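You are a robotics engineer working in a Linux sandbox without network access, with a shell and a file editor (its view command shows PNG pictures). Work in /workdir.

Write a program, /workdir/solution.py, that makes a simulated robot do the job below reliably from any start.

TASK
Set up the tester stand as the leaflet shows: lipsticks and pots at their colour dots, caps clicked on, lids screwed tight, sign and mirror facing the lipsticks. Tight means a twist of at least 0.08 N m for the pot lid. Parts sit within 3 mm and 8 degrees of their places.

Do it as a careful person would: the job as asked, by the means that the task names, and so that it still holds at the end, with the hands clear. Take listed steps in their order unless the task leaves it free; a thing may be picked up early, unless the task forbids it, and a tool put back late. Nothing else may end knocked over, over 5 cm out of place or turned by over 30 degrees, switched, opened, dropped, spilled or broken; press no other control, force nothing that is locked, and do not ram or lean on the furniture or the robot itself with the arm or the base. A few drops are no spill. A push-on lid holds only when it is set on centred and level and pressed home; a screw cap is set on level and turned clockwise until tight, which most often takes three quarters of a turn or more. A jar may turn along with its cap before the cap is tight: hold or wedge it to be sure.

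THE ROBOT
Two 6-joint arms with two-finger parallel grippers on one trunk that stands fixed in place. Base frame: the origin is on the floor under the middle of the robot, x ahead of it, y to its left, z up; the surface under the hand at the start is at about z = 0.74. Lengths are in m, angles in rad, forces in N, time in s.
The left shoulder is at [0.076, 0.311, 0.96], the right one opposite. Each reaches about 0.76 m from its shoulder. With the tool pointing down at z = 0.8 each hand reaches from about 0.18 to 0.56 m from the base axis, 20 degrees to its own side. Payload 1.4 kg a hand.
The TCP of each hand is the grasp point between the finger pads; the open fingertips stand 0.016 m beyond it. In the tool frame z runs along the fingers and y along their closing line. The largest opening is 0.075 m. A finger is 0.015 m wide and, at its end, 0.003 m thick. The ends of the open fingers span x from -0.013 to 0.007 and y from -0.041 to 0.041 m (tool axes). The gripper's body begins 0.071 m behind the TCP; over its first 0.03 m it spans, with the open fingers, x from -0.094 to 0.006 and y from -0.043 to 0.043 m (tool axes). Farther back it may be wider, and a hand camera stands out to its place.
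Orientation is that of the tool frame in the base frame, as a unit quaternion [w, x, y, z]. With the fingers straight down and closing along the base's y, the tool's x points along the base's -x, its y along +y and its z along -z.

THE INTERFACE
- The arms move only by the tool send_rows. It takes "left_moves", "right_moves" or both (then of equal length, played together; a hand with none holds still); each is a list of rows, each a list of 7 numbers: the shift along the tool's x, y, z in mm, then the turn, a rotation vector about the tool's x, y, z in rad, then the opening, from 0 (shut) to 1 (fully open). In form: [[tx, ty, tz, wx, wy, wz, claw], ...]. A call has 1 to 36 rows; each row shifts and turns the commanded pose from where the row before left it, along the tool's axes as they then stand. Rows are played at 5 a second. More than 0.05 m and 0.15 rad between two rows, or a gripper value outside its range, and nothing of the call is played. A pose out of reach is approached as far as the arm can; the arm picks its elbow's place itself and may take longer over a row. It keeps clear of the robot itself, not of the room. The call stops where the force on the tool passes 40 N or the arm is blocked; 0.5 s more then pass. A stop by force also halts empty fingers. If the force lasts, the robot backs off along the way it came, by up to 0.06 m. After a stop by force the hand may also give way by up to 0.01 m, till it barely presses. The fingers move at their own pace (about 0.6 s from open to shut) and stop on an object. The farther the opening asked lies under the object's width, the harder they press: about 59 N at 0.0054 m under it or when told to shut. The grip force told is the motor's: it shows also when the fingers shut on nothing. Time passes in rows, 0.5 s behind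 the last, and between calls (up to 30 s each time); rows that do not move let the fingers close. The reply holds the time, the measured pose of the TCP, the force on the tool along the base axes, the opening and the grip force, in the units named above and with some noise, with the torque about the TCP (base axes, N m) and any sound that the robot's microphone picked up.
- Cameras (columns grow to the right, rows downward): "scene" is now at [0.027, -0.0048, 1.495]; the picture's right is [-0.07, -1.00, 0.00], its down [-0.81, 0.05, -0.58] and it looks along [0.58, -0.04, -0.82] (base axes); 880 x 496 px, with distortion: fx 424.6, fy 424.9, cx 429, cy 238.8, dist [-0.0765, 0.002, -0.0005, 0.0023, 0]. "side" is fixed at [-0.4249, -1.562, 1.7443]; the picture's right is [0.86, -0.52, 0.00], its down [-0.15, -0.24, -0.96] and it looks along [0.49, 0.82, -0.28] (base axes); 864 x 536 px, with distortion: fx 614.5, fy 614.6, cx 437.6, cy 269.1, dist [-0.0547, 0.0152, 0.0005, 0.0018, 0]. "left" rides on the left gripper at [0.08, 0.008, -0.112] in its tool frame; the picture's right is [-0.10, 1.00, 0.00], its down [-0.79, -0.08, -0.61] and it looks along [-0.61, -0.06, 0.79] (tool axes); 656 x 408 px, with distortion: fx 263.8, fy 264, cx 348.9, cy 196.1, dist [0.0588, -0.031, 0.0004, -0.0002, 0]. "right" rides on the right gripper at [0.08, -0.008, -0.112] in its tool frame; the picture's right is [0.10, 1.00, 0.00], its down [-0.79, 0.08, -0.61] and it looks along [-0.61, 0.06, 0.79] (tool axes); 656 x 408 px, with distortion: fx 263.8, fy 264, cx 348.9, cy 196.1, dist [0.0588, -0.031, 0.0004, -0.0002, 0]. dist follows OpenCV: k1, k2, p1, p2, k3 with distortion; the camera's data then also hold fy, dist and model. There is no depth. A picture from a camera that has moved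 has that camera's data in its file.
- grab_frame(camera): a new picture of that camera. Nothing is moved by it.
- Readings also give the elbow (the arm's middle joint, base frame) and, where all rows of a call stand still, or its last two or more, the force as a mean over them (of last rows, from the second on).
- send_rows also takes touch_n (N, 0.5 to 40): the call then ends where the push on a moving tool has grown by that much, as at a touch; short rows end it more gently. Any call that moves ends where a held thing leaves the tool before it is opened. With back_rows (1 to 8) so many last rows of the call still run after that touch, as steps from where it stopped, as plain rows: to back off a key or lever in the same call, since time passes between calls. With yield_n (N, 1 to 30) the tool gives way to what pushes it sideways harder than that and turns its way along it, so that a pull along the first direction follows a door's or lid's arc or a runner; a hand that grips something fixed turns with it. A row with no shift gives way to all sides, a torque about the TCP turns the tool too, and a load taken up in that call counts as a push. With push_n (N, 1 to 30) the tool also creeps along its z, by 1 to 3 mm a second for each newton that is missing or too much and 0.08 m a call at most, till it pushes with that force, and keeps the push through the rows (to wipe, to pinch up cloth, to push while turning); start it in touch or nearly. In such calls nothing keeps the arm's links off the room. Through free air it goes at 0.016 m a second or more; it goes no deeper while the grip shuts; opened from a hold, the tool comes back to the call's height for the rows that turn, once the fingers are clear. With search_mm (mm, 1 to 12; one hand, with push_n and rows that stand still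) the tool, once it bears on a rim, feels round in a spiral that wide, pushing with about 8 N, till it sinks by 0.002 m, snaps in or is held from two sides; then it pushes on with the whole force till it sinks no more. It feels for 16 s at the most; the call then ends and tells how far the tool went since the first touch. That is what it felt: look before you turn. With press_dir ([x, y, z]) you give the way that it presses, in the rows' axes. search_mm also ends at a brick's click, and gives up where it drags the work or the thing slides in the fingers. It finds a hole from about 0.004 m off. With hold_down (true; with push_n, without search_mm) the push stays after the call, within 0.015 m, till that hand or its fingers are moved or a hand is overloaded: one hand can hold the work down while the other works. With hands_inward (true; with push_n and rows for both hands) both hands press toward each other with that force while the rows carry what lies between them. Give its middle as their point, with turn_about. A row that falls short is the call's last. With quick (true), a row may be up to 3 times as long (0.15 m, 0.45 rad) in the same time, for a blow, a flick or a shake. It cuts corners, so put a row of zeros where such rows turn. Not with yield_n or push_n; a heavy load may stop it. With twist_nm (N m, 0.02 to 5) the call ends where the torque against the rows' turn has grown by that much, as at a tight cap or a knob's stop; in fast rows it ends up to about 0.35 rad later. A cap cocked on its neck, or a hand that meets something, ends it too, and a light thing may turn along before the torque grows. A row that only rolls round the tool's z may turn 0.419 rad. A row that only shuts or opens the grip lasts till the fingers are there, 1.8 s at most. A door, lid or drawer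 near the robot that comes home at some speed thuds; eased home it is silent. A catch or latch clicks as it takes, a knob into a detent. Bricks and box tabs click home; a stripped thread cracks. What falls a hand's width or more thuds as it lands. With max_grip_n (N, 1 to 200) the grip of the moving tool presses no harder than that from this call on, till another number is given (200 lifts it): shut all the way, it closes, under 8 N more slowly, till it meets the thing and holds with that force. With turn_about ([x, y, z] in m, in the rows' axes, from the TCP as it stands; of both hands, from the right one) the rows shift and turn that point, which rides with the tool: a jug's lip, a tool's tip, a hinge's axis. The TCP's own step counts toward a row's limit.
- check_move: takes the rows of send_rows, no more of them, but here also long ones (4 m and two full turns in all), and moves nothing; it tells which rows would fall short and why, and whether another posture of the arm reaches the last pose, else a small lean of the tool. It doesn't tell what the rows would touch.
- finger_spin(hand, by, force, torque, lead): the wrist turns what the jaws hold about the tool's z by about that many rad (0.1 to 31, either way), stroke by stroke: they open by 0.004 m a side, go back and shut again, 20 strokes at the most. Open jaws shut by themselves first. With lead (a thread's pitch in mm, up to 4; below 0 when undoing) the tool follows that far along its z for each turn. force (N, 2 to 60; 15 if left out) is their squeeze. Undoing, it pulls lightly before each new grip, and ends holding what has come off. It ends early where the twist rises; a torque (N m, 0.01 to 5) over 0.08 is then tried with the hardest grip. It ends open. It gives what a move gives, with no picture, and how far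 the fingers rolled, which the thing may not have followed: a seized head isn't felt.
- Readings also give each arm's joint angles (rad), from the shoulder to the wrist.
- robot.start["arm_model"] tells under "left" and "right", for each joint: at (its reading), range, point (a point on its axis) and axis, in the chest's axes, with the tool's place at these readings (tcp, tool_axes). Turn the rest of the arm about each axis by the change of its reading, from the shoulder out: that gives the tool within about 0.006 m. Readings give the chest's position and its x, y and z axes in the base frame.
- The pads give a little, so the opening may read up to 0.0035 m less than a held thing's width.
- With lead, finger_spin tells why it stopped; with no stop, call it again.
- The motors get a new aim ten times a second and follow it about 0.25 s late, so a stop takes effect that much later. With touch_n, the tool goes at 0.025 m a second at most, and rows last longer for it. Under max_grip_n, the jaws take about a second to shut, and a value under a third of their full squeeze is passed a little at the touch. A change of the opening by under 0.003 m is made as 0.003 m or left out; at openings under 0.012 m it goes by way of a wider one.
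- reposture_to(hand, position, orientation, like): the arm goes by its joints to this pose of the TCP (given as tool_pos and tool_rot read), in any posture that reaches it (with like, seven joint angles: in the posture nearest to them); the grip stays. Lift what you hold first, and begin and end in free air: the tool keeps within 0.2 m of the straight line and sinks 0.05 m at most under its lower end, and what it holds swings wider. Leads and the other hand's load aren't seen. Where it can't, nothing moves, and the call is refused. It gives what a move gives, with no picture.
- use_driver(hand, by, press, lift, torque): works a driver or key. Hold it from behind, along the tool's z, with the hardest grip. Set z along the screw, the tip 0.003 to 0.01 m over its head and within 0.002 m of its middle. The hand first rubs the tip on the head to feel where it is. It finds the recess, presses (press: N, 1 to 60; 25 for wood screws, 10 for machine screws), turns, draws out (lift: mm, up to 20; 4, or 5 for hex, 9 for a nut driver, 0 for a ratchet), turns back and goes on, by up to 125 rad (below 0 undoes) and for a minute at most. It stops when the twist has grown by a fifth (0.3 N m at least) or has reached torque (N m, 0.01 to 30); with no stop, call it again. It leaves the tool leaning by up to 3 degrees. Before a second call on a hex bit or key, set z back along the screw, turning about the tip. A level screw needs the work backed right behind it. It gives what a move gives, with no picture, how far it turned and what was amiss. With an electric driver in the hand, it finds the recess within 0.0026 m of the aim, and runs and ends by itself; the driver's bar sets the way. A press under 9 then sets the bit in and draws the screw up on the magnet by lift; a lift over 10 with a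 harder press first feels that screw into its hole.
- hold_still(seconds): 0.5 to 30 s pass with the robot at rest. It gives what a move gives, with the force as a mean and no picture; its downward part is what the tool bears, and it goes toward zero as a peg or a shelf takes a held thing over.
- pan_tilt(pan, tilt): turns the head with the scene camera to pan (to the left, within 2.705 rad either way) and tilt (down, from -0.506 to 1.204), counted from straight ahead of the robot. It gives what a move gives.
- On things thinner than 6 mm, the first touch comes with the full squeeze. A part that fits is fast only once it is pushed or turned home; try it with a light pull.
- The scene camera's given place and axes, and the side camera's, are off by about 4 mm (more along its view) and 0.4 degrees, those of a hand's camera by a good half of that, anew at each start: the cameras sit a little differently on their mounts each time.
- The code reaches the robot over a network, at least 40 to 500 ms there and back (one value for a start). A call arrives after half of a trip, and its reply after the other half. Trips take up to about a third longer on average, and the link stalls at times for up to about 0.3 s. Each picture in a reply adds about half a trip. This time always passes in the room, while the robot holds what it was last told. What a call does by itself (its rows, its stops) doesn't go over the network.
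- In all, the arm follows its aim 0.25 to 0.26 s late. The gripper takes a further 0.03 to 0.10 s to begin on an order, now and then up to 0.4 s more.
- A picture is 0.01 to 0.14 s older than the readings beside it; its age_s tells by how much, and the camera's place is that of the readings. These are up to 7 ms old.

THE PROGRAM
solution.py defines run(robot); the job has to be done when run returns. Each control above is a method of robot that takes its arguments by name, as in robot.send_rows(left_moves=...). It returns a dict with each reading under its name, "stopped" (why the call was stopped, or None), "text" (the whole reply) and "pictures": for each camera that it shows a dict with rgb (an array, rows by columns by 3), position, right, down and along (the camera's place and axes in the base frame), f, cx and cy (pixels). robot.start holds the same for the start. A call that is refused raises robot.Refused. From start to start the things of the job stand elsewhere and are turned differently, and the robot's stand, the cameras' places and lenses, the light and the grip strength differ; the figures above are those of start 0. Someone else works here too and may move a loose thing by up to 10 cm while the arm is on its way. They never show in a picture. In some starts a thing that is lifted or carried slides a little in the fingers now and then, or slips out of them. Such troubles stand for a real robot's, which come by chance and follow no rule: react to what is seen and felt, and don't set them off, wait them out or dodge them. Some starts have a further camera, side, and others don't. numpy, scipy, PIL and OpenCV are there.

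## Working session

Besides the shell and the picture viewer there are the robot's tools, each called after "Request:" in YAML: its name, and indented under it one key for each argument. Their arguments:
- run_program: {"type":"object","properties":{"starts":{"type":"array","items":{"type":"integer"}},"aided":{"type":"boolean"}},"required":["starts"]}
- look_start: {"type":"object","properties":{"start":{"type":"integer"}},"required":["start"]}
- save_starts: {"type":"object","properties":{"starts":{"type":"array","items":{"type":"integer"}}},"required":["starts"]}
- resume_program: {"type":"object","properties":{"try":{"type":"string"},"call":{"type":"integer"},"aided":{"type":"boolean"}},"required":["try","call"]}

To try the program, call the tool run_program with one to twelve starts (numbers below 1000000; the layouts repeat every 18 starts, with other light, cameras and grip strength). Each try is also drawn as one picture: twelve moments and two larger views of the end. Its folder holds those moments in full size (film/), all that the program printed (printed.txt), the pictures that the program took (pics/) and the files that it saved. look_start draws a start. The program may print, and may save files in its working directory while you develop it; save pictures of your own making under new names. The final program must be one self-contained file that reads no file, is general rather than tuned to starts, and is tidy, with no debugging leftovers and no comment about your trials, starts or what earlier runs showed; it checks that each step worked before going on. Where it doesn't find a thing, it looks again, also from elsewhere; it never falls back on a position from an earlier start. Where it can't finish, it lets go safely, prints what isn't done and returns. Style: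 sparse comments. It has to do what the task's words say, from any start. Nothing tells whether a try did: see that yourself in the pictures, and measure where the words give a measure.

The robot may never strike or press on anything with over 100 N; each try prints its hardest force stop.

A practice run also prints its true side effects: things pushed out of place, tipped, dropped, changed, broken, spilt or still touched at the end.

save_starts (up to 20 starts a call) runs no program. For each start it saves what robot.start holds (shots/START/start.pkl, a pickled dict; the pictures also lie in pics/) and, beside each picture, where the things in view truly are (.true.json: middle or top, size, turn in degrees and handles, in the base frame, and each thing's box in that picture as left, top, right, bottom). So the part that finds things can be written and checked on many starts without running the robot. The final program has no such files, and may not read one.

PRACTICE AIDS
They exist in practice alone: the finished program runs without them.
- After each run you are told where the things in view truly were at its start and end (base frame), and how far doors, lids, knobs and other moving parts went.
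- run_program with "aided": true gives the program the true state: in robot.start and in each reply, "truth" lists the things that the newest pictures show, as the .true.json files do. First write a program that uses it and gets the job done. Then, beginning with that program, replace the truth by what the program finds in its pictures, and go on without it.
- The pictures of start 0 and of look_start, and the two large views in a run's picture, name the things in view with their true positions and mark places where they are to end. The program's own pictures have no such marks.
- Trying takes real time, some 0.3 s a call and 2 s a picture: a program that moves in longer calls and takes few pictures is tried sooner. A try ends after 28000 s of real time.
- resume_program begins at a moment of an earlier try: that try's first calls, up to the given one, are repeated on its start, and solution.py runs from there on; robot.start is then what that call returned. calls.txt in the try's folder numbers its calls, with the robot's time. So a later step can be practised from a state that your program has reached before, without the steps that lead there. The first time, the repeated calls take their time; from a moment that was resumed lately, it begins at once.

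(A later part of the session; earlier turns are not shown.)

```bash
cd /workdir; cat src/c_view.py src/d_stand.py
```

```text
# ---------------------------------------------------------------- pictures

# along the finger: z, x of its slanted back, its thickness
FINGER = np.array([[16, -4, 3], [3, -14, 4.5], [-12, -25, 7], [-34, -44, 14], [-47, -66, 18], [-56, -94, 21],
                   [-71, -94, 22]]) * MM
FINGER_FRONT = 6 * MM
WOOD = np.array([180, 160, 128])


def sample(image, uv):
    flat = uv.reshape(-1, uv.shape[-2], 2).astype(np.float32)
    values = cv2.remap(image, flat, None, cv2.INTER_LINEAR, borderMode=cv2.BORDER_REPLICATE)
    return values.reshape(uv.shape[:-1] + image.shape[2:])


def balanced(rgb):
    """The picture with its colours scaled so that the table top looks like WOOD."""
    pixels = rgb[::4, ::4].reshape(-1, 3) + 1.0
    green, blue = pixels[:, 1] / pixels[:, 0], pixels[:, 2] / pixels[:, 0]
    wood = pixels[(np.abs(green - 0.84) < 0.1) & (np.abs(blue - 0.6) < 0.13) & (pixels[:, 0] > 60)]
    if len(wood) < 200:
        return rgb
    bright = wood[wood[:, 0] >= np.median(wood[:, 0])]
    return np.clip(rgb * (WOOD / np.median(bright, 0)).astype(np.float32) + 0.5, 0, 255).astype(np.uint8)


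class View:
    """A picture with the pose T of its camera (x right, y down, z ahead)."""

    def __init__(self, picture):
        axes = np.array([picture["right"], picture["down"], picture["along"]]).T
        self.T = frame(picture["position"], rot(rotvec(axes)))
        self.f = np.array([picture["f"], picture.get("fy", picture["f"])])
        self.c = np.array([picture["cx"], picture["cy"]])
        self.dist = picture.get("dist", [0] * 5)
        self.rgb = balanced(picture["rgb"])
        self.free = np.zeros(self.rgb.shape[:2], np.uint8)
        self.free[3:-3, 3:-3] = 1

    def project(self, points):
        Q = (points - self.T[:3, 3]) @ self.T[:3, :3]
        depth = np.maximum(Q[..., 2], 0.01)
        x, y = Q[..., 0] / depth, Q[..., 1] / depth
        k1, k2, p1, p2 = self.dist[:4]
        r = np.minimum(x * x + y * y, 2.6)
        gain = 1 + k1 * r + k2 * r * r + 2 * (p1 * y + p2 * x)
        return np.stack([x * gain + p2 * r, y * gain + p1 * r], -1) * self.f + self.c

    def sees(self, points):
        return sample(self.free, self.project(points)) > 0

    def hide(self, points, margin=3):
        hull = cv2.convexHull(np.clip(self.project(points), -3000, 3000).astype(np.int32))
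        cv2.fillConvexPoly(self.free, hull, 0)
        cv2.polylines(self.free, [hull], True, 0, 2 * margin)

    def hide_fingers(self):
        for side in (-1, 1):
            for pair in zip(FINGER, FINGER[1:]):
                self.hide(apply(self.tool, np.array([[x, side * (self.width / 2 + y), z] for z, back, thick in pair
                                                     for x in (FINGER_FRONT, back) for y in (0, thick)])), 5)
        body = itertools.product((-0.094, 0.008), (-0.05, 0.05), (-0.06, -0.1))
        self.hide(apply(self.tool, np.array(list(body))))

    def grey(self):
        return cv2.GaussianBlur(self.rgb.astype(np.float32).mean(2), (0, 0), 0.6)


def straight_edge(a, b, bright, count):
    """Rows of point, tangent and the way to the brighter side."""
    a, b = np.array(a) * MM, np.array(b) * MM
    along = np.linspace(0.1, 0.9, count) if count < 8 else np.linspace(0.04, 0.96, count)
    return np.c_[a + along[:, None] * (b - a), np.tile(np.r_[unit(b - a), bright], (count, 1))]


def round_edge(centre, radius, bright, count):
    a = (np.arange(count) + 0.5) * 2 * np.pi / count
    out = np.c_[np.cos(a), np.sin(a), 0 * a]
    return np.c_[(out * radius + centre) * MM, np.cross(EZ, out), out * bright]


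def box_edge(x0, x1, y0, y1, z, bright, nx, ny):
    return np.vstack([straight_edge((x0, y0, z), (x1, y0, z), -bright * EY, nx),
                      straight_edge((x0, y1, z), (x1, y1, z), bright * EY, nx),
                      straight_edge((x0, y0, z), (x0, y1, z), -bright * EX, ny),
                      straight_edge((x1, y0, z), (x1, y1, z), bright * EX, ny)])


def behind_boxes(points, eye, boxes):
    d = eye - points
    d = np.where(np.abs(d) < 1e-9, 1e-9, d)[:, None]
    t0, t1 = (boxes[:, 0] + 2e-4 - points[:, None]) / d, (boxes[:, 1] - 2e-4 - points[:, None]) / d
    enter, leave = np.minimum(t0, t1).max(2), np.maximum(t0, t1).min(2)
    return ((enter < leave) & (leave > 0) & (enter < 1)).any(1)


def image_edges(view, edges, T):
    uv = view.project(apply(T, edges[:, :3]))
    tangent = unit(view.project(apply(T, edges[:, :3] + 1e-4 * edges[:, 3:6])) - uv)
    normal = tangent[:, ::-1] * (1, -1)
    bright = view.project(apply(T, edges[:, :3] + 1e-4 * edges[:, 6:])) - uv
    return uv, normal * np.sign((bright * normal).sum(1))[:, None]


def nearest_peak(strength, offsets, reach):
    """For each profile of edge strengths, the offset and height of the peak that is strong and near."""
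    inner = strength[:, 1:-1]
    peaks = (inner >= strength[:, 2:]) & (inner >= strength[:, :-2])
    merit = np.where(peaks, np.sqrt(np.maximum(inner, 0)) * np.exp(-0.5 * (offsets[1:-1] / reach) ** 2), 0)
    i, rows = merit.argmax(1) + 1, np.arange(len(merit))
    a, b, c = strength[rows, i - 1], strength[rows, i], strength[rows, i + 1]
    fraction = 0.5 * (a - c) / np.minimum(a - 2 * b + c, -1e-6)
    return offsets[i] + fraction * (offsets[1] - offsets[0]), np.where(merit.max(1) > 0, b, 0)


def fit_edges(view, edges, T, prior, sigma, reaches):
    """Fits the pose of an edge model; returns it, its information matrix and the share of edges found."""
    grey = view.grey()
    stiffness = np.diag(np.asarray(sigma) ** -2.0)
    for reach in reaches:
        uv, normal = image_edges(view, edges, T)
        offsets = np.arange(-reach - 1, reach + 1.01, 0.5)
        profile = sample(grey, uv[:, None] + offsets[:, None] * normal[:, None])
        miss, height = nearest_peak(profile[:, 2:] - profile[:, :-2], offsets[1:-1], reach)
        J = np.stack([((view.project(apply(T @ twist(1e-5 * e), edges[:, :3])) - uv) * normal).sum(1) / 1e-5
                      for e in np.eye(6)], 1)
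        away, step = untwist(inv(prior) @ T), np.zeros(6)
        for _ in range(5):
            weight = np.clip((height - 1.5) / 10, 0, 1) / (1 + (4 * (miss - J @ step) / reach) ** 2) ** 2
            H = J.T @ (J * weight[:, None])
            step = np.linalg.solve(H + stiffness, J.T @ (weight * miss) - stiffness @ away)
        T = T @ twist(step)
    return T, H, np.mean((np.abs(miss) < 0.7) & (height > 2.5))


def slide_edges(view, edges, poses, reach):
    """Of the poses, the one whose edges match best after a shift in the picture; and that shift."""
    smooth = cv2.GaussianBlur(np.log(view.grey() + 20), (0, 0), 1.3)
    gradient = np.dstack([cv2.Sobel(smooth, cv2.CV_32F, 1, 0), cv2.Sobel(smooth, cv2.CV_32F, 0, 1)])
    gradient *= (view.free / (norm(gradient) + 0.25))[..., None]
    gx, gy = np.pad(gradient.transpose(2, 0, 1), ((0, 0), (reach, reach), (reach, reach)))
    size, best = 2 * reach + 1, (-np.inf,)
    for T in poses:
        uv, normal = image_edges(view, edges, T)
        inside = (uv > 0).all(1) & (uv < np.array(view.free.shape[::-1]) - 1).all(1)
        score = np.zeros((size, size), np.float32)
        for (u, v), (a, b) in zip(uv[inside].round().astype(int), normal[inside].tolist()):
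            score += a * gx[v:v + size, u:u + size] + b * gy[v:v + size, u:u + size]
        if score.max() > best[0]:
            best = score.max(), T, np.array(np.unravel_index(score.argmax(), score.shape))[::-1] - reach
    return best[1:]


# ---------------------------------------------------------------- the stand, in mm of its own frame

HOLES, HOLE_Y, STEP_TOP = (-100, -50, 0, 50, 100), -46, 26.4
POCKETS, RING, POCKET_Y, DECK, POCKET_TOP = (-98, -34, 30), 98, 10, 20, 34
RAILS, SLOT_Y, RAIL_TOP = ((-128.1, 32.2), (41, 131)), 63.4, 40


def stand_model():
    edges = [box_edge(-135, 135, -68.1, -24.2, STEP_TOP, -1, 30, 8),
             round_edge((RING, POCKET_Y, POCKET_TOP), 17.4, 1, 24),
             round_edge((RING, POCKET_Y, POCKET_TOP), 21.4, -1, 24)]
    boxes = [((-135, -68.1, 0), (135, -24.2, STEP_TOP)), ((-140, -75, 0), (140, 75, 6)),
             ((-135, -24, 0), (135, 55, DECK))]
    for x in HOLES:
        edges += [round_edge((x, HOLE_Y, STEP_TOP), 10, 1, 20), round_edge((x, -61.9, STEP_TOP), 4.7, 1, 10)]
    for x in POCKETS:
        edges.append(round_edge((x, POCKET_Y, DECK + 0.3), 4.6, 1, 10))
        for half, bright in ((18.8, 1), (23.1, -1)):
            edges.append(box_edge(x - half, x + half, POCKET_Y - half, POCKET_Y + half, POCKET_TOP, bright, 7, 7))
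        for u, v in ((-21, 0), (21, 0), (0, -21), (0, 21)):
            a, b = (2.1, 23.1) if u else (23.1, 2.1)
            boxes.append(((x + u - a, POCKET_Y + v - b, 0), (x + u + a, POCKET_Y + v + b, POCKET_TOP)))
    for x0, x1 in RAILS:
        count = int((x1 - x0) / 8)
        edges += [box_edge(x0, x1, 55.5, 72.9, RAIL_TOP, -1, count, 4),
                  box_edge(x0 + 4.1, x1 - 4.1, 60.9, 65.8, RAIL_TOP, 1, count, 2)]
        boxes.append(((x0, 55.5, 0), (x1, 72.9, RAIL_TOP)))
    return np.vstack(edges), np.array(boxes) * MM


STAND_EDGES, STAND_BOXES = stand_model()


def fit_fingers(view):
    """The tool's pose as its fingers show it, with the information matrix and the share of edges that match."""
    inner = np.array([[4, 0, 16], [-4.9, 0, 16], [-12.2, 0, 8], [-18.7, 0, 0], [-24.9, 0, -10], [-32.5, 0, -22]])
    outer = np.array([[6, 2.9, 15], [6.6, 4.3, 5], [7.1, 5.6, -5], [7.6, 7.3, -15], [8.1, 11, -25]])
    tip = np.array([[6, 0.5, 16], [6, 1.3, 16]])
    edges = []
    for side in (-1, 1):
        for line, bright in ((inner, -side * EY), (outer, side * EY), (tip, EZ)):
            line = (line + (view.width / MM / 2 + 0.4) * EY) * (1, side, 1)
            edges += [straight_edge(a, b, bright, 4) for a, b in zip(line, line[1:])]
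    edges = np.vstack(edges)
    view.free[:] = 1
    T, shift = slide_edges(view, edges, [shifted(view.tool, view.T[:3, 2] * d) for d in np.arange(-9, 10, 3) * MM], 20)
    T = shifted(T, view.T[:3, :2] @ (shift / view.f * 0.145))
    return fit_edges(view, edges, T, view.tool, [0.004] * 3 + [0.006] * 3, (4, 3, 2, 1.5, 1.5))


def stand_edges_in(view, T):
    points = STAND_EDGES[:, :3]
    return STAND_EDGES[view.sees(apply(T, points)) & ~behind_boxes(points, apply(inv(T), view.T[:3, 3]), STAND_BOXES)]


def fit_stand(view, prior, sigma, slide=0):
    """The stand's pose near the prior, its information matrix, and the share of its edges that match."""
    T, reaches = prior, (3, 2, 1.5, 1.5)
    if slide:
        along, eye = view.T[:3, 2], view.T[:3, 3]
        turns = np.radians(np.arange(-2, 2.1, 2) if slide < 25 else np.arange(-8, 8.1, 2))
        poses = [frame(eye + along * depth, rot(along * turn)) @ frame(-eye) @ prior
                 for turn in turns for depth in ((0,) if slide < 25 else (-0.012, 0, 0.012))]
        edges = STAND_EDGES[~behind_boxes(STAND_EDGES[:, :3], apply(inv(T), eye), STAND_BOXES)]
        T, shift = slide_edges(view, edges[::2], poses, slide)
        points = apply(T, edges[::25, :3])
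        goal = view.project(points) + shift
        swing = gauss_newton(lambda w: (view.project((points - eye) @ rot(w).T + eye) - goal).ravel(), np.zeros(3), 2)[0]
        T, reaches = frame(eye, rot(swing)) @ frame(-eye) @ T, (6, 5, 4, 3) + reaches
    edges = stand_edges_in(view, T)
    if len(edges) < 40:
        return prior, np.zeros((6, 6)), 0.0
    return fit_edges(view, edges, T, prior, sigma, reaches)


def flattened(T):
    return upright(T[0, 3], T[1, 3], TABLE, heading(T[:3, 0]))


class Floor:
    """A grid over the table on which pictures are laid flat."""

    def __init__(self, cell, x=(0.16, 0.82), y=(-0.66, 0.58)):
        self.cell = cell
        self.xy = np.dstack(np.meshgrid(np.arange(*x, cell), np.arange(*y, cell), indexing="ij"))

    def pixels(self, view, z):
        return view.project(np.dstack([self.xy, np.full(self.xy.shape[:2], z)]))

    def best(self, image, shape, radius, yaws, allowed):
        """Score, x, y and yaw of the best match for each yaw; shape gives the template from its own x and y."""
        grid = np.arange(-int(radius / self.cell), int(radius / self.cell) + 1) * self.cell
        x, y = np.meshgrid(grid, grid, indexing="ij")
        for yaw in yaws:
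            kernel = shape(np.cos(yaw) * x + np.sin(yaw) * y, np.cos(yaw) * y - np.sin(yaw) * x)
            score = cv2.filter2D(image, -1, np.float32(kernel)) * allowed
            at = np.unravel_index(score.argmax(), score.shape)
            yield score[at], *self.xy[at], yaw


def framed(half_x, half_y, rim):
    """Template of a rectangle against its surroundings."""
    def shape(x, y):
        out = np.maximum(np.abs(x) - half_x, np.abs(y) - half_y)
        inside, outside = out < 0, (out > 0) & (out < rim)
        return inside / inside.sum() - outside / outside.sum()
    return shape


def find_stand(view):
    floor = Floor(4 * MM)
    red, _, blue = cv2.split(sample(view.rgb.astype(np.float32), floor.pixels(view, TABLE + 0.025)))
    white = np.clip((blue / (red + 1) - 0.78) / 0.12, 0, 1) * np.clip((blue - 108) / 20, 0, 1)
    yaws, allowed = np.radians(np.arange(0, 180, 3)), floor.xy[..., 0] < 0.68
    guesses = sorted(floor.best(white, framed(0.136, 0.072, 0.014), 0.18, yaws, allowed))
    sigma = (0.03, 0.03, 0.005, 0.007, 0.007, 0.2)
    for _, x, y, yaw in guesses[:-13:-3]:
        fits = [fit_stand(view, upright(x, y, TABLE, yaw + turn), sigma, 8) for turn in (0, np.pi)]
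        T, _, share = max(fits, key=lambda fit: fit[2])
        if share > 0.5:
            return T
    return None


def calibrate(arm, sightings, stands):
    """Fits the arm's model to sightings of the stand, and of the fingers (those without a stand)."""
    n = len(arm.x)

    def residual(y):
        x, slack = y[:n], y[n:].reshape(-1, 3)
        rows = [x / CALIBRATION_SIGMA, (slack / (0.0015, 0.0015, 0.004)).ravel()]
        for k, q, drag, seen, root in sightings:
            target = inv(arm.mount(x))
            if k is not None:
                target = target @ inv(arm.model(q, drag, x)) @ stands[k] @ upright(*slack[k, :2], 0, slack[k, 2])
            rows.append(root @ untwist(inv(seen) @ target))
        return np.concatenate(rows)

    y = gauss_newton(residual, np.r_[arm.x, np.zeros(3 * len(stands))], 2)[0]
    arm.x = y[:n]
    return norm(residual(y)[len(y):].reshape(-1, 6))


def sighting(k, view, T, H, noise):
    covariance = np.linalg.inv(H / 0.25 + np.eye(6)) + np.diag(np.square(noise))
    return k, view.q, view.drag, inv(view.T) @ T, np.linalg.cholesky(np.linalg.inv(covariance)).T
```

```bash
cd /workdir; cat src/f_space.py src/g_job.py src/z_dev.py lib.py build.sh; cat exp/e1.py
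```

```text
# ---------------------------------------------------------------- free space

def solid(T, size, cylinder=False):
    """An obstacle that stands on the origin of T."""
    return inv(T @ frame(size[2] / 2 * EZ)), np.array(size) / 2, cylinder


def block(low, high, T=np.eye(4)):
    low, high = np.array(low), np.array(high)
    return solid(T @ frame(np.r_[(low + high)[:2] / 2, low[2]]), high - low)


def distances(points, obstacle):
    back, half, cylinder = obstacle
    p = np.abs(apply(back, points))
    if cylinder:
        p = np.stack([np.hypot(p[..., 0], p[..., 1]), 0 * p[..., 0], p[..., 2]], -1)
    return norm(np.maximum(p - half, 0)) + np.minimum((p - half).max(-1), 0)


def clearance(points, obstacles, enough=0.03):
    low, high = points.min(0), points.max(0)
    near = [o for o in obstacles if distances((low + high) / 2, o) < norm(high - low) / 2 + enough]
    return min([enough] + [distances(points, o).min() for o in near])


def hand_points(opening):
    """Points on the surface of the fingers, the gripper's body and the camera, in the tool frame."""
    points = []
    for z in np.array([16, 10, 3, -4, -12, -20, -28, -37, -47, -56, -70]) * MM:
        back, thick = (np.interp(-z, -FINGER[:, 0], FINGER[:, i]) for i in (1, 2))
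        for x in np.linspace(back, FINGER_FRONT, int((FINGER_FRONT - back) / 0.013) + 2):
            points += [(x, side * (opening / 2 + y), z) for side in (-1, 1) for y in (0, thick)]
    points += itertools.product(np.linspace(-0.094, 0.006, 7), np.linspace(-0.044, 0.044, 7), (-0.06, -0.088))
    points += itertools.product((-0.096, -0.07, -0.015), (-0.025, 0, 0.025), (-0.115, -0.15))
    points += itertools.product((0.07, 0.087, 0.104), (-0.02, 0, 0.02), (-0.104, -0.136))
    points += [(x, 0, -0.118) for x in (0.01, 0.03, 0.05)]
    return np.array(points)


def wrist_points(arm, q):
    """Points on the wrist's motors, which do not roll with the tool."""
    points = itertools.product((-0.135, -0.1, -0.044, -0.015), (-0.028, 0.028), (-0.138, -0.195))
    return apply(arm.model(np.r_[q[:5], 0], 0), np.array(list(points)))


ROBOT_PLATE = block((-0.2, -0.44, 0.83), (0.17, 0.44, 0.9))


# ---------------------------------------------------------------- the job

SAFE = TABLE + 0.135
WORK = upright(0.345, -0.025, TABLE, -np.pi / 2)
LOOSE = (0.05, 0.05, 0.05, 0.2, 0.2, 0.2)
# azimuth from the arm's own direction, tilt, roll (degrees), distance, place along the stand
SIGHTS = ((0, 10, 0, 0.16, 0), (0, 10, 55, 0.13, 0.05), (25, 25, -40, 0.13, -0.05), (-25, 25, -70, 0.13, 0.04),
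          (0, 35, 20, 0.17, -0.03), (-10, -10, 0, 0.11, 0))


class Cell:
    """The robot and what it knows of the table."""

    def __init__(self, robot):
        self.robot = robot
        self.left, self.right = Arm(robot, "left"), Arm(robot, "right")
        self.active = None
        self.head = np.eye(4)
        self.stand = None
        self.stands, self.sightings = [], {self.left: [], self.right: []}
        self.fixed = [ROBOT_PLATE]
        self.parts = []

    def use(self, arm):
        if self.active not in (None, arm):
            self.park(self.active)
        self.active = arm

    def raised(self, arm, T, height=SAFE):
        """Joints for T lifted until hand and load pass over everything, and drawn in where reach demands it."""
        points = hand_points(arm.opening)
        if arm.held:
            points = np.vstack([points, apply(arm.hold, arm.held.corners())])
        T = shifted(T, max(0, height - apply(T, points)[:, 2].min()) * EZ)
        inward = unit(np.r_[(0.06, -0.3 * arm.side) - T[:2, 3], 0])
        for back in np.arange(0, 0.2, 0.01):
            q = arm.joints(shifted(T, inward * back))
            if q is not None:
                return q
        return arm.joints(T) if arm.joints(T) is not None else None

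    def route(self, arm, T):
        goal = arm.joints(T)
        if goal is None:
            raise Setback("a pose is out of reach")
        up, over = self.raised(arm, arm.pose()), self.raised(arm, T)
        up, over = arm.q if up is None else up, goal if over is None else over
        count = int(np.abs(over - up).max() / 0.4) + 1
        across = [self.raised(arm, arm.model(up + (over - up) * i / count, 0)) for i in range(1, count)]
        path = [arm.q]
        for q in [up, *across, over, goal]:
            if q is not None and np.abs(q - path[-1]).max() > 0.012:
                path.append(q)
        return path[1:-1] + [goal]

    def travel(self, arm, T, step=FAST):
        self.use(arm)
        stopped = arm.drive(self.route(arm, T), step)
        if stopped:
            raise Setback("the arm was stopped on its way: " + stopped)

    def park(self, arm):
        self.active = arm
        self.travel(arm, frame((0.24, -0.52 * arm.side, 0.97), pointing(-0.8 * arm.side, 0.1)))
        self.active = None

    def overview(self):
        if self.active:
            self.park(self.active)
        view = View(self.robot.grab_frame(camera="scene")["pictures"]["scene"])
        view.T = self.head @ view.T
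        return view

    def locate_stand(self):
        for _ in range(3):
            T = find_stand(self.overview())
            if T is not None:
                self.stand = flattened(T)
                if self.head is not None and not self.stands:
                    self.head = self.stand @ inv(T) @ self.head
                return self.stand
        raise Setback("the stand is not to be seen")

    def facing(self, arm, target, azimuth=0.0, tilt=0.0, roll=0.0, distance=0.13):
        """A reachable pose from which the hand camera sees the target clear of the fingers."""
        radial = heading(target - (0.06, -0.3 * arm.side, 0))
        for more in np.radians(np.arange(0, 50, 5)):
            R = pointing(radial + azimuth, tilt + more, roll)
            T = frame(target - R[:, 2] * distance, R)
            points = apply(T, hand_points(arm.opening))
            T = shifted(T, max(0, SAFE - points[:, 2].min()) * EZ)
            if arm.joints(T) is not None and clearance(apply(T, hand_points(arm.opening)), self.fixed) > 0.015:
                return T
        return None

    def sight_stand(self, arm, sights):
        """Looks at the stand from several sides and calibrates the arm on it."""
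        self.stands.append(self.stand)
        k, sightings = len(self.stands) - 1, self.sightings[arm]
        for azimuth, tilt, roll, distance, along in sights:
            target = apply(self.stand, np.array([along, 0, 0.03]))
            T = self.facing(arm, target, *np.radians((azimuth, tilt, roll)), distance)
            if T is None:
                continue
            self.travel(arm, T)
            view = arm.look()
            seen, H, share = fit_stand(view, self.stand, LOOSE, 55 if len(sightings) < 3 else 24)
            if share > 0.6:
                sightings.append(sighting(k, view, seen, H, (3e-4, 3e-4, 3e-4, 1e-3, 1e-3, 1e-3)))
                misfit = calibrate(arm, sightings, self.stands)
                print(arm.name, round(share, 2), (untwist(inv(self.stand) @ seen) * 1e3).round(1), misfit.round(1))

    def sight_fingers(self, arm):
        view = arm.look()
        seen, H, share = fit_fingers(view)
        print("fingers", share, (untwist(inv(view.tool) @ seen) * 1e3).round(1))
        if share > 0.6:
            self.sightings[arm].append(sighting(None, view, seen, H, (2e-4, 2e-4, 2e-4, 5e-3, 5e-3, 5e-3)))
            calibrate(arm, self.sightings[arm], self.stands)

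    def see_stand(self, view):
        """The stand's pose in this view's own terms, or None if it is not where it was."""
        for slide in (0, 12):
            T, _, share = fit_stand(view, self.stand, (0.004, 0.004, 0.001, 0.003, 0.003, 0.02), slide)
            if share > 0.6:
                self.stand = flattened(T)
                return T
        return None

    def stand_grips(self):
        """Tool poses in the stand's frame, with the opening to come in with and the width of the grip."""
        for tilt in np.radians((0, 10, 20, 30)):
            for azimuth in (np.pi / 2, -np.pi / 2):
                yield tilt, (-2, POCKET_Y), pointing(azimuth, tilt), 0.046, 0.0264
            for azimuth, x in itertools.product((0, np.pi), POCKETS[1:]):
                yield tilt + 0.2, (x, POCKET_Y + 2), pointing(azimuth, tilt), 0.058, 0.0462

    def stand_paths(self, goal):
        turn = wrap(heading(goal[:3, 0]) - heading(self.stand[:3, 0]))
        for turn in {turn, turn - np.sign(turn) * 2 * np.pi if abs(turn) > 2.6 else turn}:
            for share, first in itertools.product((1, 0.75, 0.5), (0.2, 0.5, 0.75)):
                yield 2 * (1 - share) * abs(turn), [
                    upright(*(self.stand[:3, 3] + (goal - self.stand)[:3, 3] * min(t, 1)),
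                            heading(self.stand[:3, 0]) + share * turn * np.clip((t - first) / (1 - first), 0, 1))
                    for t in np.linspace(0, 1, 9)]

    def shift_stand(self, arm, goal):
        outline = box_edge(-140, 140, -75, 75, 14, 1, 24, 12)[:, :3]
        obstacles = self.fixed + [part.solid() for part in self.parts]
        options = []
        for cost, path in self.stand_paths(goal):
            cost += 30 * (0.03 - min(clearance(apply(T, outline), obstacles) for T in path[2:]))
            for awkward, (x, y), R, opening, width in self.stand_grips():
                grip = frame(np.array([x, y, DECK + 4]) * MM - R @ (0, 0, 0.015), R)
                poses = [shifted(path[0] @ grip, 0.04 * EZ)] + [T @ grip for T in path]
                if all(arm.joints(T) is not None for T in poses):
                    gap = min(clearance(apply(T, hand_points(opening)), self.fixed) for T in poses[1::4])
                    options.append((cost + awkward + 50 * (0.03 - gap), path, grip, opening, width))
        if not options:
            raise Setback("the stand is out of reach")
        cost, path, grip, opening, width = min(options, key=lambda option: option[0])
        print("stand grip", cost, grip[:3, 3], np.degrees(np.arccos(-grip[2, 2])), width)
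        arm.opening = opening
        self.travel(arm, shifted(self.stand @ grip, 0.04 * EZ))
        for height in (0.022, 0):
            seen = self.see_stand(arm.look())
            if seen is None or norm(seen[:2, 3] - path[0][:2, 3]) > 0.015:
                raise Setback("the stand has been moved")
            print("seen", (untwist(inv(path[0]) @ seen) * 1e3).round(1))
            print("miss", arm.settle(shifted(seen @ grip, height * EZ), tolerance=1 * MM) * 1e3)
        if abs(arm.grip(0) - width) > 0.005:
            arm.grip(opening)
            raise Setback("the grip missed the stand")
        print("width", arm.width)
        arm.line(shifted(arm.pose(), 0.016 * EZ))
        print("lifted", arm.force, (untwist(inv(seen) @ fit_stand(arm.look(), shifted(seen, 0.016 * EZ), LOOSE, 12)[0]) * 1e3).round(1))
        arm.move([shifted(T @ grip, 0.016 * EZ) for T in path[1:]], 0.02)
        print("carried", arm.force, (untwist(inv(path[-1]) @ fit_stand(arm.look(), shifted(path[-1], 0.016 * EZ), LOOSE, 12)[0]) * 1e3).round(1))
        arm.line(shifted(path[-1] @ grip, -1 * MM * EZ))
        arm.grip(opening)
        arm.line(shifted(arm.pose(), 0.04 * EZ))
        self.stand = path[-1]


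class Recorder:
    """Development only: keeps every call and reply."""
    def __init__(s, robot):
        s.robot, s.Refused, s.log = robot, robot.Refused, []
        s.start = robot.start
        s.truth = robot.start.get('truth')
        s.log.append(('start', {}, s.pack(robot.start)))
    def pack(s, r):
        r = dict(r)
        r['pictures'] = {c: {**p, 'rgb': cv2.imencode('.png', p['rgb'])[1]} for c, p in (r.get('pictures') or {}).items() if c != 'side'}
        return r
    def __getattr__(s, name):
        def call(**k):
            r = getattr(s.robot, name)(**k)
            s.log.append((name, k, s.pack(r)))
            if r.get('truth') and k.get('camera') == 'scene': s.truth = r['truth']
            s.clock = r.get('clock', getattr(s, 'clock', 0))
            if r.get('stopped'): print('STOPPED', len(s.log) - 1, r['stopped'])
            for line in r['text'].split('\n'):
                if 'sound' in line or 'hear' in line: print('SOUND', len(s.log) - 1, line)
            return r
        return call


_run = run


def run(robot):
    import pickle, traceback, time
    np.set_printoptions(precision=4, suppress=True, linewidth=170)
    rec = Recorder(robot)
    try:
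        _run(rec)
    except Exception:
        print(traceback.format_exc())
    finally:
        print('cpu', round(time.process_time()), 'calls', len(rec.log))
        pickle.dump(rec.log, open('log.pkl', 'wb'))
import glob,pickle,time,sys,os,json
for _f in sorted(glob.glob('/workdir/src/[a-y]_*.py')): exec(compile(open(_f).read(),_f,'exec'))
np.set_printoptions(precision=4,suppress=True,linewidth=170)
def show(im,name='v/a.png'): cv2.imwrite('/workdir/'+name,im[...,::-1])
def start(s): return pickle.load(open(f'/workdir/shots/{s}/start.pkl','rb'))
class FakeStart:
    def __init__(s,st): s.start=st
def dots(im,uv,z,col=(0,255,0),r=1):
    for u in uv.reshape(-1,2): cv2.circle(im,tuple(int(a) for a in ((u+.5)*z-.5).round()),r,col,-1)
def zoom(im,z): return cv2.resize(im,None,fx=z,fy=z,interpolation=cv2.INTER_CUBIC)
def tile(ims,cols):
    H=max(i.shape[0] for i in ims);W=max(i.shape[1] for i in ims)
    ims=[cv2.copyMakeBorder(i,0,H-i.shape[0],0,W-i.shape[1],0) for i in ims]
    while len(ims)%cols: ims.append(ims[0]*0)
    return np.vstack([np.hstack(ims[i:i+cols]) for i in range(0,len(ims),cols)])
def loadlog(run):
    return pickle.load(open(glob.glob(f'/workdir/runs/{run}*/log.pkl')[0],'rb'))
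def unpack(r):
    r=dict(r);r['pictures']={c:{**p,'rgb':cv2.imdecode(p['rgb'],-1)} for c,p in r['pictures'].items()};return r
def commands(log):
    """yields index, hand, list of commanded joints per row, reading after"""
    cmd={};arms={h:Arm(FakeStart(log[0][2]),h) for h in ('left','right')}
    for i,(name,k,r) in enumerate(log):
        if name=='reposture_to':
            cmd[k['hand']]=frame(k['position'],Rotation.from_quat(np.roll(k['orientation'],-1)).as_matrix());arms[k['hand']].read(r)
        if name=='send_rows':
            h='left' if 'left_moves' in k else 'right';a=arms[h];qs=[backward(a.side,cmd[h])];q0=a.q
            for row in k[h+'_moves']:
                cmd[h]=cmd[h]@twist(np.array(row[:6])*[1e-3,1e-3,1e-3,1,1,1]);qs.append(backward(a.side,cmd[h]))
            a.read(r);yield i,h,np.array(qs),q0,a.q,r
#!/bin/bash
# build.sh [experiment file]: assembles solution.py
cd /workdir; cat src/[a-y]_*.py $1 src/z_dev.py > solution.py; python -c "import ast;ast.parse(open('solution.py').read())"
def run(robot):
    c=Cell(robot)
    for arm in (c.left,c.right):
        arm.anchor();arm.opening=OPEN;c.park(arm)
    robot.pan_tilt(pan=-0.08,tilt=1.0)
    c.locate_stand()
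    for arm in (c.left,c.right):
        c.travel(arm,frame((.3,-.25*arm.side,.93),pointing(0,-.15)));c.sight_fingers(arm)
        c.sight_stand(arm,SIGHTS[:5])
    for i in range(4):
        d=untwist(inv(WORK)@c.stand)
        if norm(d[:2])<.015 and abs(d[5])<.08: break
        try: c.shift_stand(c.right,WORK)
        except Setback as e: print(e)
        c.locate_stand();print('stand',untwist(inv(WORK)@c.stand),robot.truth[0])
    for arm in (c.left,c.right):
        c.sight_stand(arm,SIGHTS);print((arm.x*1e3).round(1))
        for i in range(5):
            p=apply(c.stand,np.array([HOLES[i]*MM,HOLE_Y*MM,.06]))
            T=frame(p,pointing(heading(p-(.06,-.3*arm.side,0)),0.1))
            c.travel(arm,shifted(T,.04*EZ));n=len(robot.log)
            arm.move([T],SLOW);m0=(arm.pose()-T)[:3,3]
            m=arm.settle(T,tolerance=.3*MM,tries=8);n=len(robot.log)-n;S=c.stand
            seen=c.see_stand(arm.look());c.stand=S
            print('settle',(m0*1e3).round(1),(m*1e3).round(1),n,'seen',((apply(seen@inv(S),p)-p)*1e3).round(1))
        print((arm.lag*1e3).round())
    c.park(arm)
```

```bash
cd /workdir; ls start0/pics shots/0 shots/0/pics runs runs/003_start5 | head -120; cat shots/0/pics/*scene*.true.json | python -c "
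import json,sys
for t in json.load(sys.stdin): print(t)" 2>&1 | head -40
```

```text
runs:
002_start2
003_start5
004_start10
004_start13
004_start6
004_start9
005_start13
005_start6
006_start0
007_start0
007_start6
007_start8
008_start0

runs/003_start5:
calls.txt
film
film.png
log.pkl
pics
printed.txt
solution.py

shots/0:
pics
start.pkl

shots/0/pics:
000_left.json
000_left.png
000_left.true.json
000_right.json
000_right.png
000_right.true.json
000_scene.json
000_scene.png
000_scene.true.json
000_side.json
000_side.png
000_side.true.json

start0/pics:
000_left.json
000_left.png
000_right.json
000_right.png
000_scene.json
000_scene.png
000_side.json
000_side.png
time_s
things
```

View /workdir/start0/pics/000_scene.png

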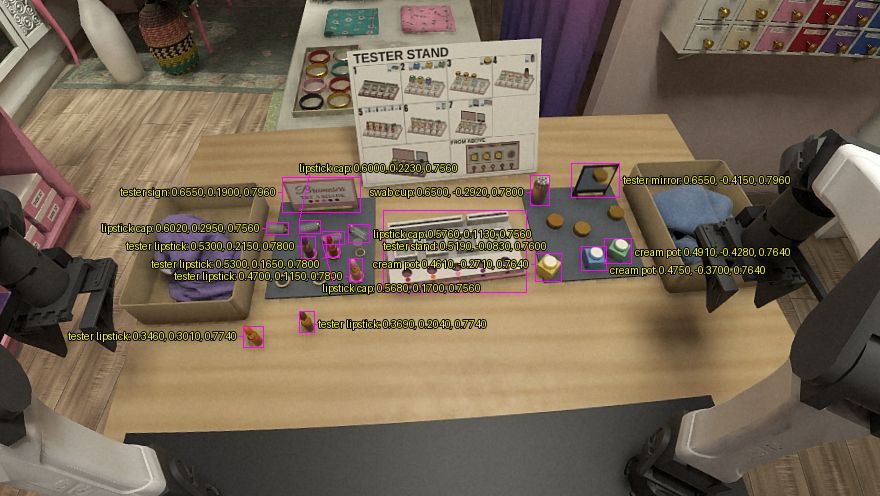

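```bash
cd /workdir; python -c "
import json
for t in json.load(open('shots/0/pics/000_scene.true.json'))['things']: print(t)"; ls runs/003_start5/pics runs/004_start10/pics | head -120; cat standfit.py | head -60; cat mont.py
```

```text
{'name': 'tester stand', 'centre': [0.519, -0.083, 0.76], 'size': [0.28, 0.15, 0.04], 'yaw': -86.0, 'tilt': 0, 'foot_top_z': [0.74, 0.78], 'box': [383, 210, 526, 292]}
{'name': 'tester lipstick', 'centre': [0.53, 0.165, 0.78], 'size': [0.019, 0.019, 0.068], 'yaw': -90.0, 'tilt': 0, 'foot_top_z': [0.746, 0.814], 'box': [326, 235, 339, 257]}
{'name': 'tester lipstick', 'centre': [0.346, 0.301, 0.774], 'size': [0.019, 0.019, 0.068], 'yaw': 80.0, 'tilt': 0, 'foot_top_z': [0.74, 0.808], 'box': [243, 326, 263, 347]}
{'name': 'tester lipstick', 'centre': [0.47, 0.115, 0.78], 'size': [0.019, 0.019, 0.068], 'yaw': -90.0, 'tilt': 0, 'foot_top_z': [0.746, 0.814], 'box': [349, 258, 362, 281]}
{'name': 'tester lipstick', 'centre': [0.53, 0.215, 0.78], 'size': [0.019, 0.019, 0.068], 'yaw': -90.0, 'tilt': 0, 'foot_top_z': [0.746, 0.814], 'box': [301, 236, 315, 258]}
{'name': 'tester lipstick', 'centre': [0.369, 0.204, 0.774], 'size': [0.019, 0.019, 0.068], 'yaw': 170.0, 'tilt': 0, 'foot_top_z': [0.74, 0.808], 'box': [299, 311, 314, 332]}
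{'name': 'cream pot', 'centre': [0.491, -0.428, 0.764], 'size': [0.036, 0.036, 0.036], 'yaw': 50.0, 'tilt': 0, 'foot_top_z': [0.746, 0.782], 'box': [604, 238, 631, 263]}
{'name': 'cream pot', 'centre': [0.461, -0.271, 0.764], 'size': [0.036, 0.036, 0.036], 'yaw': 135.0, 'tilt': 0, 'foot_top_z': [0.746, 0.782], 'box': [535, 253, 561, 281]}
{'name': 'cream pot', 'centre': [0.475, -0.37, 0.764], 'size': [0.036, 0.036, 0.036], 'yaw': -90.0, 'tilt': 0, 'foot_top_z': [0.746, 0.782], 'box': [581, 246, 606, 270]}
{'name': 'swab cup', 'centre': [0.65, -0.292, 0.78], 'size': [0.034, 0.034, 0.069], 'yaw': -179.0, 'tilt': 0, 'foot_top_z': [0.746, 0.815], 'box': [530, 175, 549, 205]}
{'name': 'tester sign', 'centre': [0.655, 0.19, 0.796], 'size': [0.15, 0.004, 0.1], 'yaw': -90.0, 'tilt': 0, 'foot_top_z': [0.746, 0.846], 'box': [282, 177, 360, 212]}
{'name': 'tester mirror', 'centre': [0.655, -0.415, 0.796], 'size': [0.08, 0.004, 0.1], 'yaw': -90.0, 'tilt': 0, 'foot_top_z': [0.746, 0.846], 'box': [571, 163, 619, 197]}
{'name': 'lipstick cap', 'centre': [0.602, 0.295, 0.756], 'size': [0.02, 0.02, 0.043], 'yaw': 79.0, 'tilt': 90, 'foot_top_z': [0.746, 0.766], 'box': [266, 222, 288, 234]}
{'name': 'lipstick cap', 'centre': [0.6, 0.223, 0.756], 'size': [0.02, 0.02, 0.043], 'yaw': 100.0, 'tilt': 90, 'foot_top_z': [0.746, 0.766], 'box': [299, 220, 320, 233]}
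{'name': 'lipstick cap', 'centre': [0.568, 0.17, 0.756], 'size': [0.02, 0.02, 0.043], 'yaw': -78.0, 'tilt': 90, 'foot_top_z': [0.746, 0.766], 'box': [322, 231, 344, 244]}
{'name': 'lipstick cap', 'centre': [0.576, 0.113, 0.756], 'size': [0.02, 0.02, 0.043], 'yaw': -125.0, 'tilt': 90, 'foot_top_z': [0.746, 0.766], 'box': [348, 224, 369, 242]}
runs/003_start5/pics:
000_left.json
000_left.png
000_right.json
000_right.png
000_scene.json
000_scene.png
000_side.json
000_side.png
002_right.json
002_right.png
007_right.json
007_right.png
009_right.json
009_right.png
012_right.json
012_right.png
014_right.json
014_right.png
016_right.json
016_right.png
019_right.json
019_right.png
021_right.json
021_right.png
023_right.json
023_right.png
027_left.json
027_left.png
029_left.json
029_left.png
032_left.json
032_left.png
034_left.json
034_left.png
036_left.json
036_left.png
039_left.json
039_left.png
041_scene.json
041_scene.png

runs/004_start10/pics:
000_left.json
000_left.png
000_right.json
000_right.png
000_scene.json
000_scene.png
000_side.json
000_side.png
006_right.json
006_right.png
010_right.json
010_right.png
014_right.json
014_right.png
017_right.json
017_right.png
021_right.json
021_right.png
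024_right.json
024_right.png
028_right.json
028_right.png
032_right.json
032_right.png
036_right.json
036_right.png
039_right.json
039_right.png
043_right.json
043_right.png
047_right.json
047_right.png
051_right.json
051_right.png
055_right.json
055_right.png
059_right.json
059_right.png
062_right.json
062_right.png
066_right.json
066_right.png
069_right.json
069_right.png
073_right.json
073_right.png
077_right.json
077_right.png
081_right.json
081_right.png
084_right.json
084_right.png
088_right.json
088_right.png
092_right.json
092_right.png
095_right.json
095_right.png
099_right.json
099_right.png
225_left.json
225_left.png
228_left.json
228_left.png
231_left.json
231_left.png
234_left.json
234_left.png
238_left.json
238_left.png
241_left.json
241_left.png
244_left.json
244_left.png
247_left.json
247_left.png
251_left.json
from vis0 import *
D0=dict(hy=-45,hr=10.5,hp=50,sz=26,sx=136,sy0=-68,sy1=-23,bz=10,dy=-60.5,dr=5,px0=-96,pp=64,py=14,pi=19,po=23,pz=26,fz=12,rx=100,ry=14,ri=18,ro=22,rz=26,
  a0=-128,a1=34,b0=44,b1=134,ky0=57,ky1=73,kz=40,sl0=62.5,sl1=67.5,ai0=-124,ai1=30,bi0=48,bi1=130,pdr=5,bx=140,by=75)
def model(D):
    g=type('g',(),D);E=[];B=[]
    def line(a,b,out,pol,n,tag):
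        a,b=np.array(a,float),np.array(b,float);t=(np.arange(n)+.5)/n;t=.04+.92*t if n>4 else .15+.7*t
        E.append((a+t[:,None]*(b-a),np.tile((b-a)/np.linalg.norm(b-a),(n,1)),np.tile(out,(n,1)),np.full(n,pol),[tag]*n))
    def rect(x0,x1,y0,y1,z,pol,nx,ny,tag):
        line((x0,y0,z),(x1,y0,z),(0,-1,0),pol,nx,tag+'f');line((x0,y1,z),(x1,y1,z),(0,1,0),pol,nx,tag+'b')
        line((x0,y0,z),(x0,y1,z),(-1,0,0),pol,ny,tag+'l');line((x1,y0,z),(x1,y1,z),(1,0,0),pol,ny,tag+'r')
    def circ(x,y,z,r,pol,n,tag):
        a=(np.arange(n)+.5)*2*np.pi/n;o=np.c_[np.cos(a),np.sin(a),0*a]
        E.append((o*r+[x,y,z],np.c_[-np.sin(a),np.cos(a),0*a],o,np.full(n,pol),[tag]*n))
    for i in range(5):
        circ((i-2)*g.hp,g.hy,g.sz,g.hr,1,20,'hole');circ((i-2)*g.hp,g.dy,g.sz,g.dr,1,10,'dot')
    rect(-g.sx,g.sx,g.sy0,g.sy1,g.sz,-1,50,10,'step');B.append(((-g.sx,g.sy0,0),(g.sx,g.sy1,g.sz)))
    rect(-g.bx,g.bx,-g.by,g.by,0,1,40,20,'foot');B.append(((-g.bx,-g.by,0),(g.bx,g.by,g.bz)))
    for i in range(3):
        x=g.px0+i*g.pp
        rect(x-g.pi,x+g.pi,g.py-g.pi,g.py+g.pi,g.pz,1,7,7,'pin');rect(x-g.po,x+g.po,g.py-g.po,g.py+g.po,g.pz,-1,7,7,'pout')
        circ(x,g.py,g.fz,g.pdr,1,10,'pdot')
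        for (u0,u1,v0,v1) in ((-g.po,g.po,-g.po,-g.pi),(-g.po,g.po,g.pi,g.po),(-g.po,-g.pi,-g.po,g.po),(g.pi,g.po,-g.po,g.po)): B.append(((x+u0,g.py+v0,0),(x+u1,g.py+v1,g.pz)))
    circ(g.rx,g.ry,g.rz,g.ri,1,24,'rin');circ(g.rx,g.ry,g.rz,g.ro,-1,24,'rout')
    for a,b,c,d,n in ((g.a0,g.a1,g.ai0,g.ai1,28),(g.b0,g.b1,g.bi0,g.bi1,14)):
        rect(a,b,g.ky0,g.ky1,g.kz,-1,n,4,'rail');rect(c,d,g.sl0,g.sl1,g.kz,1,n,2,'slot');B.append(((a,g.ky0,0),(b,g.ky1,g.kz)))
    P,T,O,pol=[np.concatenate([e[i] for e in E]) for i in range(4)]
    return P/1000,T,O,pol,np.concatenate([e[4] for e in E]),np.array(B)/1000
def hidden(P,c,B):
    d=c-P;d=np.where(np.abs(d)<1e-9,1e-9,d)
    t0=(B[None,:,0]+2e-4-P[:,None])/d[:,None];t1=(B[None,:,1]-2e-4-P[:,None])/d[:,None]
    a=np.minimum(t0,t1).max(2);b=np.maximum(t0,t1).min(2)
    return ((a<b)&(b>0)&(a<1)).any(1)
def gmask(pics):
    m=np.max([cv2.GaussianBlur(p['rgb'],(0,0),1).max(2) for p in pics],0)<105
    m=cv2.morphologyEx(m.astype(np.uint8),cv2.MORPH_CLOSE,np.ones((9,9)));return cv2.dilate(m,np.ones((11,11)))>0
def samp(im,uv):
    sh=uv.shape[:-1];uv=uv.reshape(-1,uv.shape[-2],2).astype(np.float32)
    return cv2.remap(im,uv[...,0],uv[...,1],cv2.INTER_CUBIC,borderMode=cv2.BORDER_REPLICATE).reshape(sh+im.shape[2:])
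def setup(cam,M,R,t,mask):
    P,T,O,pol,tag,B=M;Pw=P@R.T+t;Q=(Pw-cam.p)@cam.R;uv=cam.proj(Pw)
    tt=cam.proj(Pw+T@R.T*1e-4)-uv;n=np.c_[tt[:,1],-tt[:,0]];n/=np.linalg.norm(n,axis=1)[:,None]
    n*=(np.sign(((cam.proj(Pw+O@R.T*1e-4)-uv)*n).sum(1))*pol)[:,None]
    H,W=cam.rgb.shape[:2]
    ok=(Q[:,2]>.03)&(uv>4).all(1)&(uv<[W-5,H-5]).all(1)&~hidden(P,(cam.p-t)@R,B)&(np.abs(Q[:,:2]/Q[:,2:])<1.4).all(1)
    if mask is not None: ok[ok]=~mask[uv[ok,1].astype(int),uv[ok,0].astype(int)]
    return np.flatnonzero(ok),uv[ok],n[ok]
def move(cam,x,piv):
    import copy;c=copy.copy(cam);dR=Rot.from_rotvec(cam.R@x[3:]).as_matrix();c.R=dR@cam.R;c.p=piv+dR@(cam.p-piv)+cam.R@x[:3];return c
def measure(G,uv,n,k):
    o=np.arange(-k-1,k+1.01,.5);pr=samp(G,uv[:,None]+o[None,:,None]*n[:,None]);g=(pr[:,2:]-pr[:,:-2]);o=o[1:-1]
    pk=(g[:,1:-1]>=g[:,2:])&(g[:,1:-1]>=g[:,:-2]);sc=np.where(pk,np.sqrt(np.maximum(g[:,1:-1],0))*np.exp(-.5*(o[1:-1]/k)**2),0)
    i=sc.argmax(1)+1;r=np.arange(len(i));a,b,c=g[r,i-1],g[r,i],g[r,i+1]
    return o[i]+.25*(a-c)/np.minimum(a-2*b+c,-1e-6),np.where(sc.max(1)>0,b,0)
def fit(cam,M,R,t,mask,coarse=True):
    G=cv2.GaussianBlur(cam.rgb.astype(np.float32).mean(2),(0,0),.6)
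    if coarse:
        L=cv2.GaussianBlur(np.log(G+20),(0,0),1.3);gx,gy=cv2.Sobel(L,5,1,0),cv2.Sobel(L,5,0,1);mg=np.hypot(gx,gy)+.25;gx/=mg;gy/=mg
        if mask is not None: gx[mask]=0;gy[mask]=0
        gx,gy=[np.pad(a,60) for a in (gx,gy)];best=(-1e9,)
import sys,cv2,numpy as np
# mont.py out cols scale [crop x0,y0,x1,y1] files...
out,cols,sc=sys.argv[1],int(sys.argv[2]),float(sys.argv[3]);fs=sys.argv[4:];crop=None
if ',' in fs[0]: crop=[int(x) for x in fs[0].split(',')];fs=fs[1:]
ims=[]
for f in fs:
    im=cv2.imread(f)
    if crop: im=im[crop[1]:crop[3],crop[0]:crop[2]]
    im=cv2.resize(im,None,fx=sc,fy=sc,interpolation=cv2.INTER_CUBIC if sc>1 else cv2.INTER_AREA)
    cv2.putText(im,f.split('/')[-1][:-4],(4,16),0,.55,(0,255,255),2);ims.append(im)
H=max(i.shape[0] for i in ims);W=max(i.shape[1] for i in ims)
ims=[cv2.copyMakeBorder(i,0,H-i.shape[0],0,W-i.shape[1],0) for i in ims]
while len(ims)%cols: ims.append(ims[0]*0)
cv2.imwrite(out,np.vstack([np.hstack(ims[i:i+cols]) for i in range(0,len(ims),cols)]))
```

```bash
cd /workdir; python mont.py v/a.png 3 0.9 runs/003_start5/pics/0{07,09,12,14,16,19,21,23}_right.png runs/003_start5/pics/0{29,32,34,36}_left.png
```

```text
(no output)
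```

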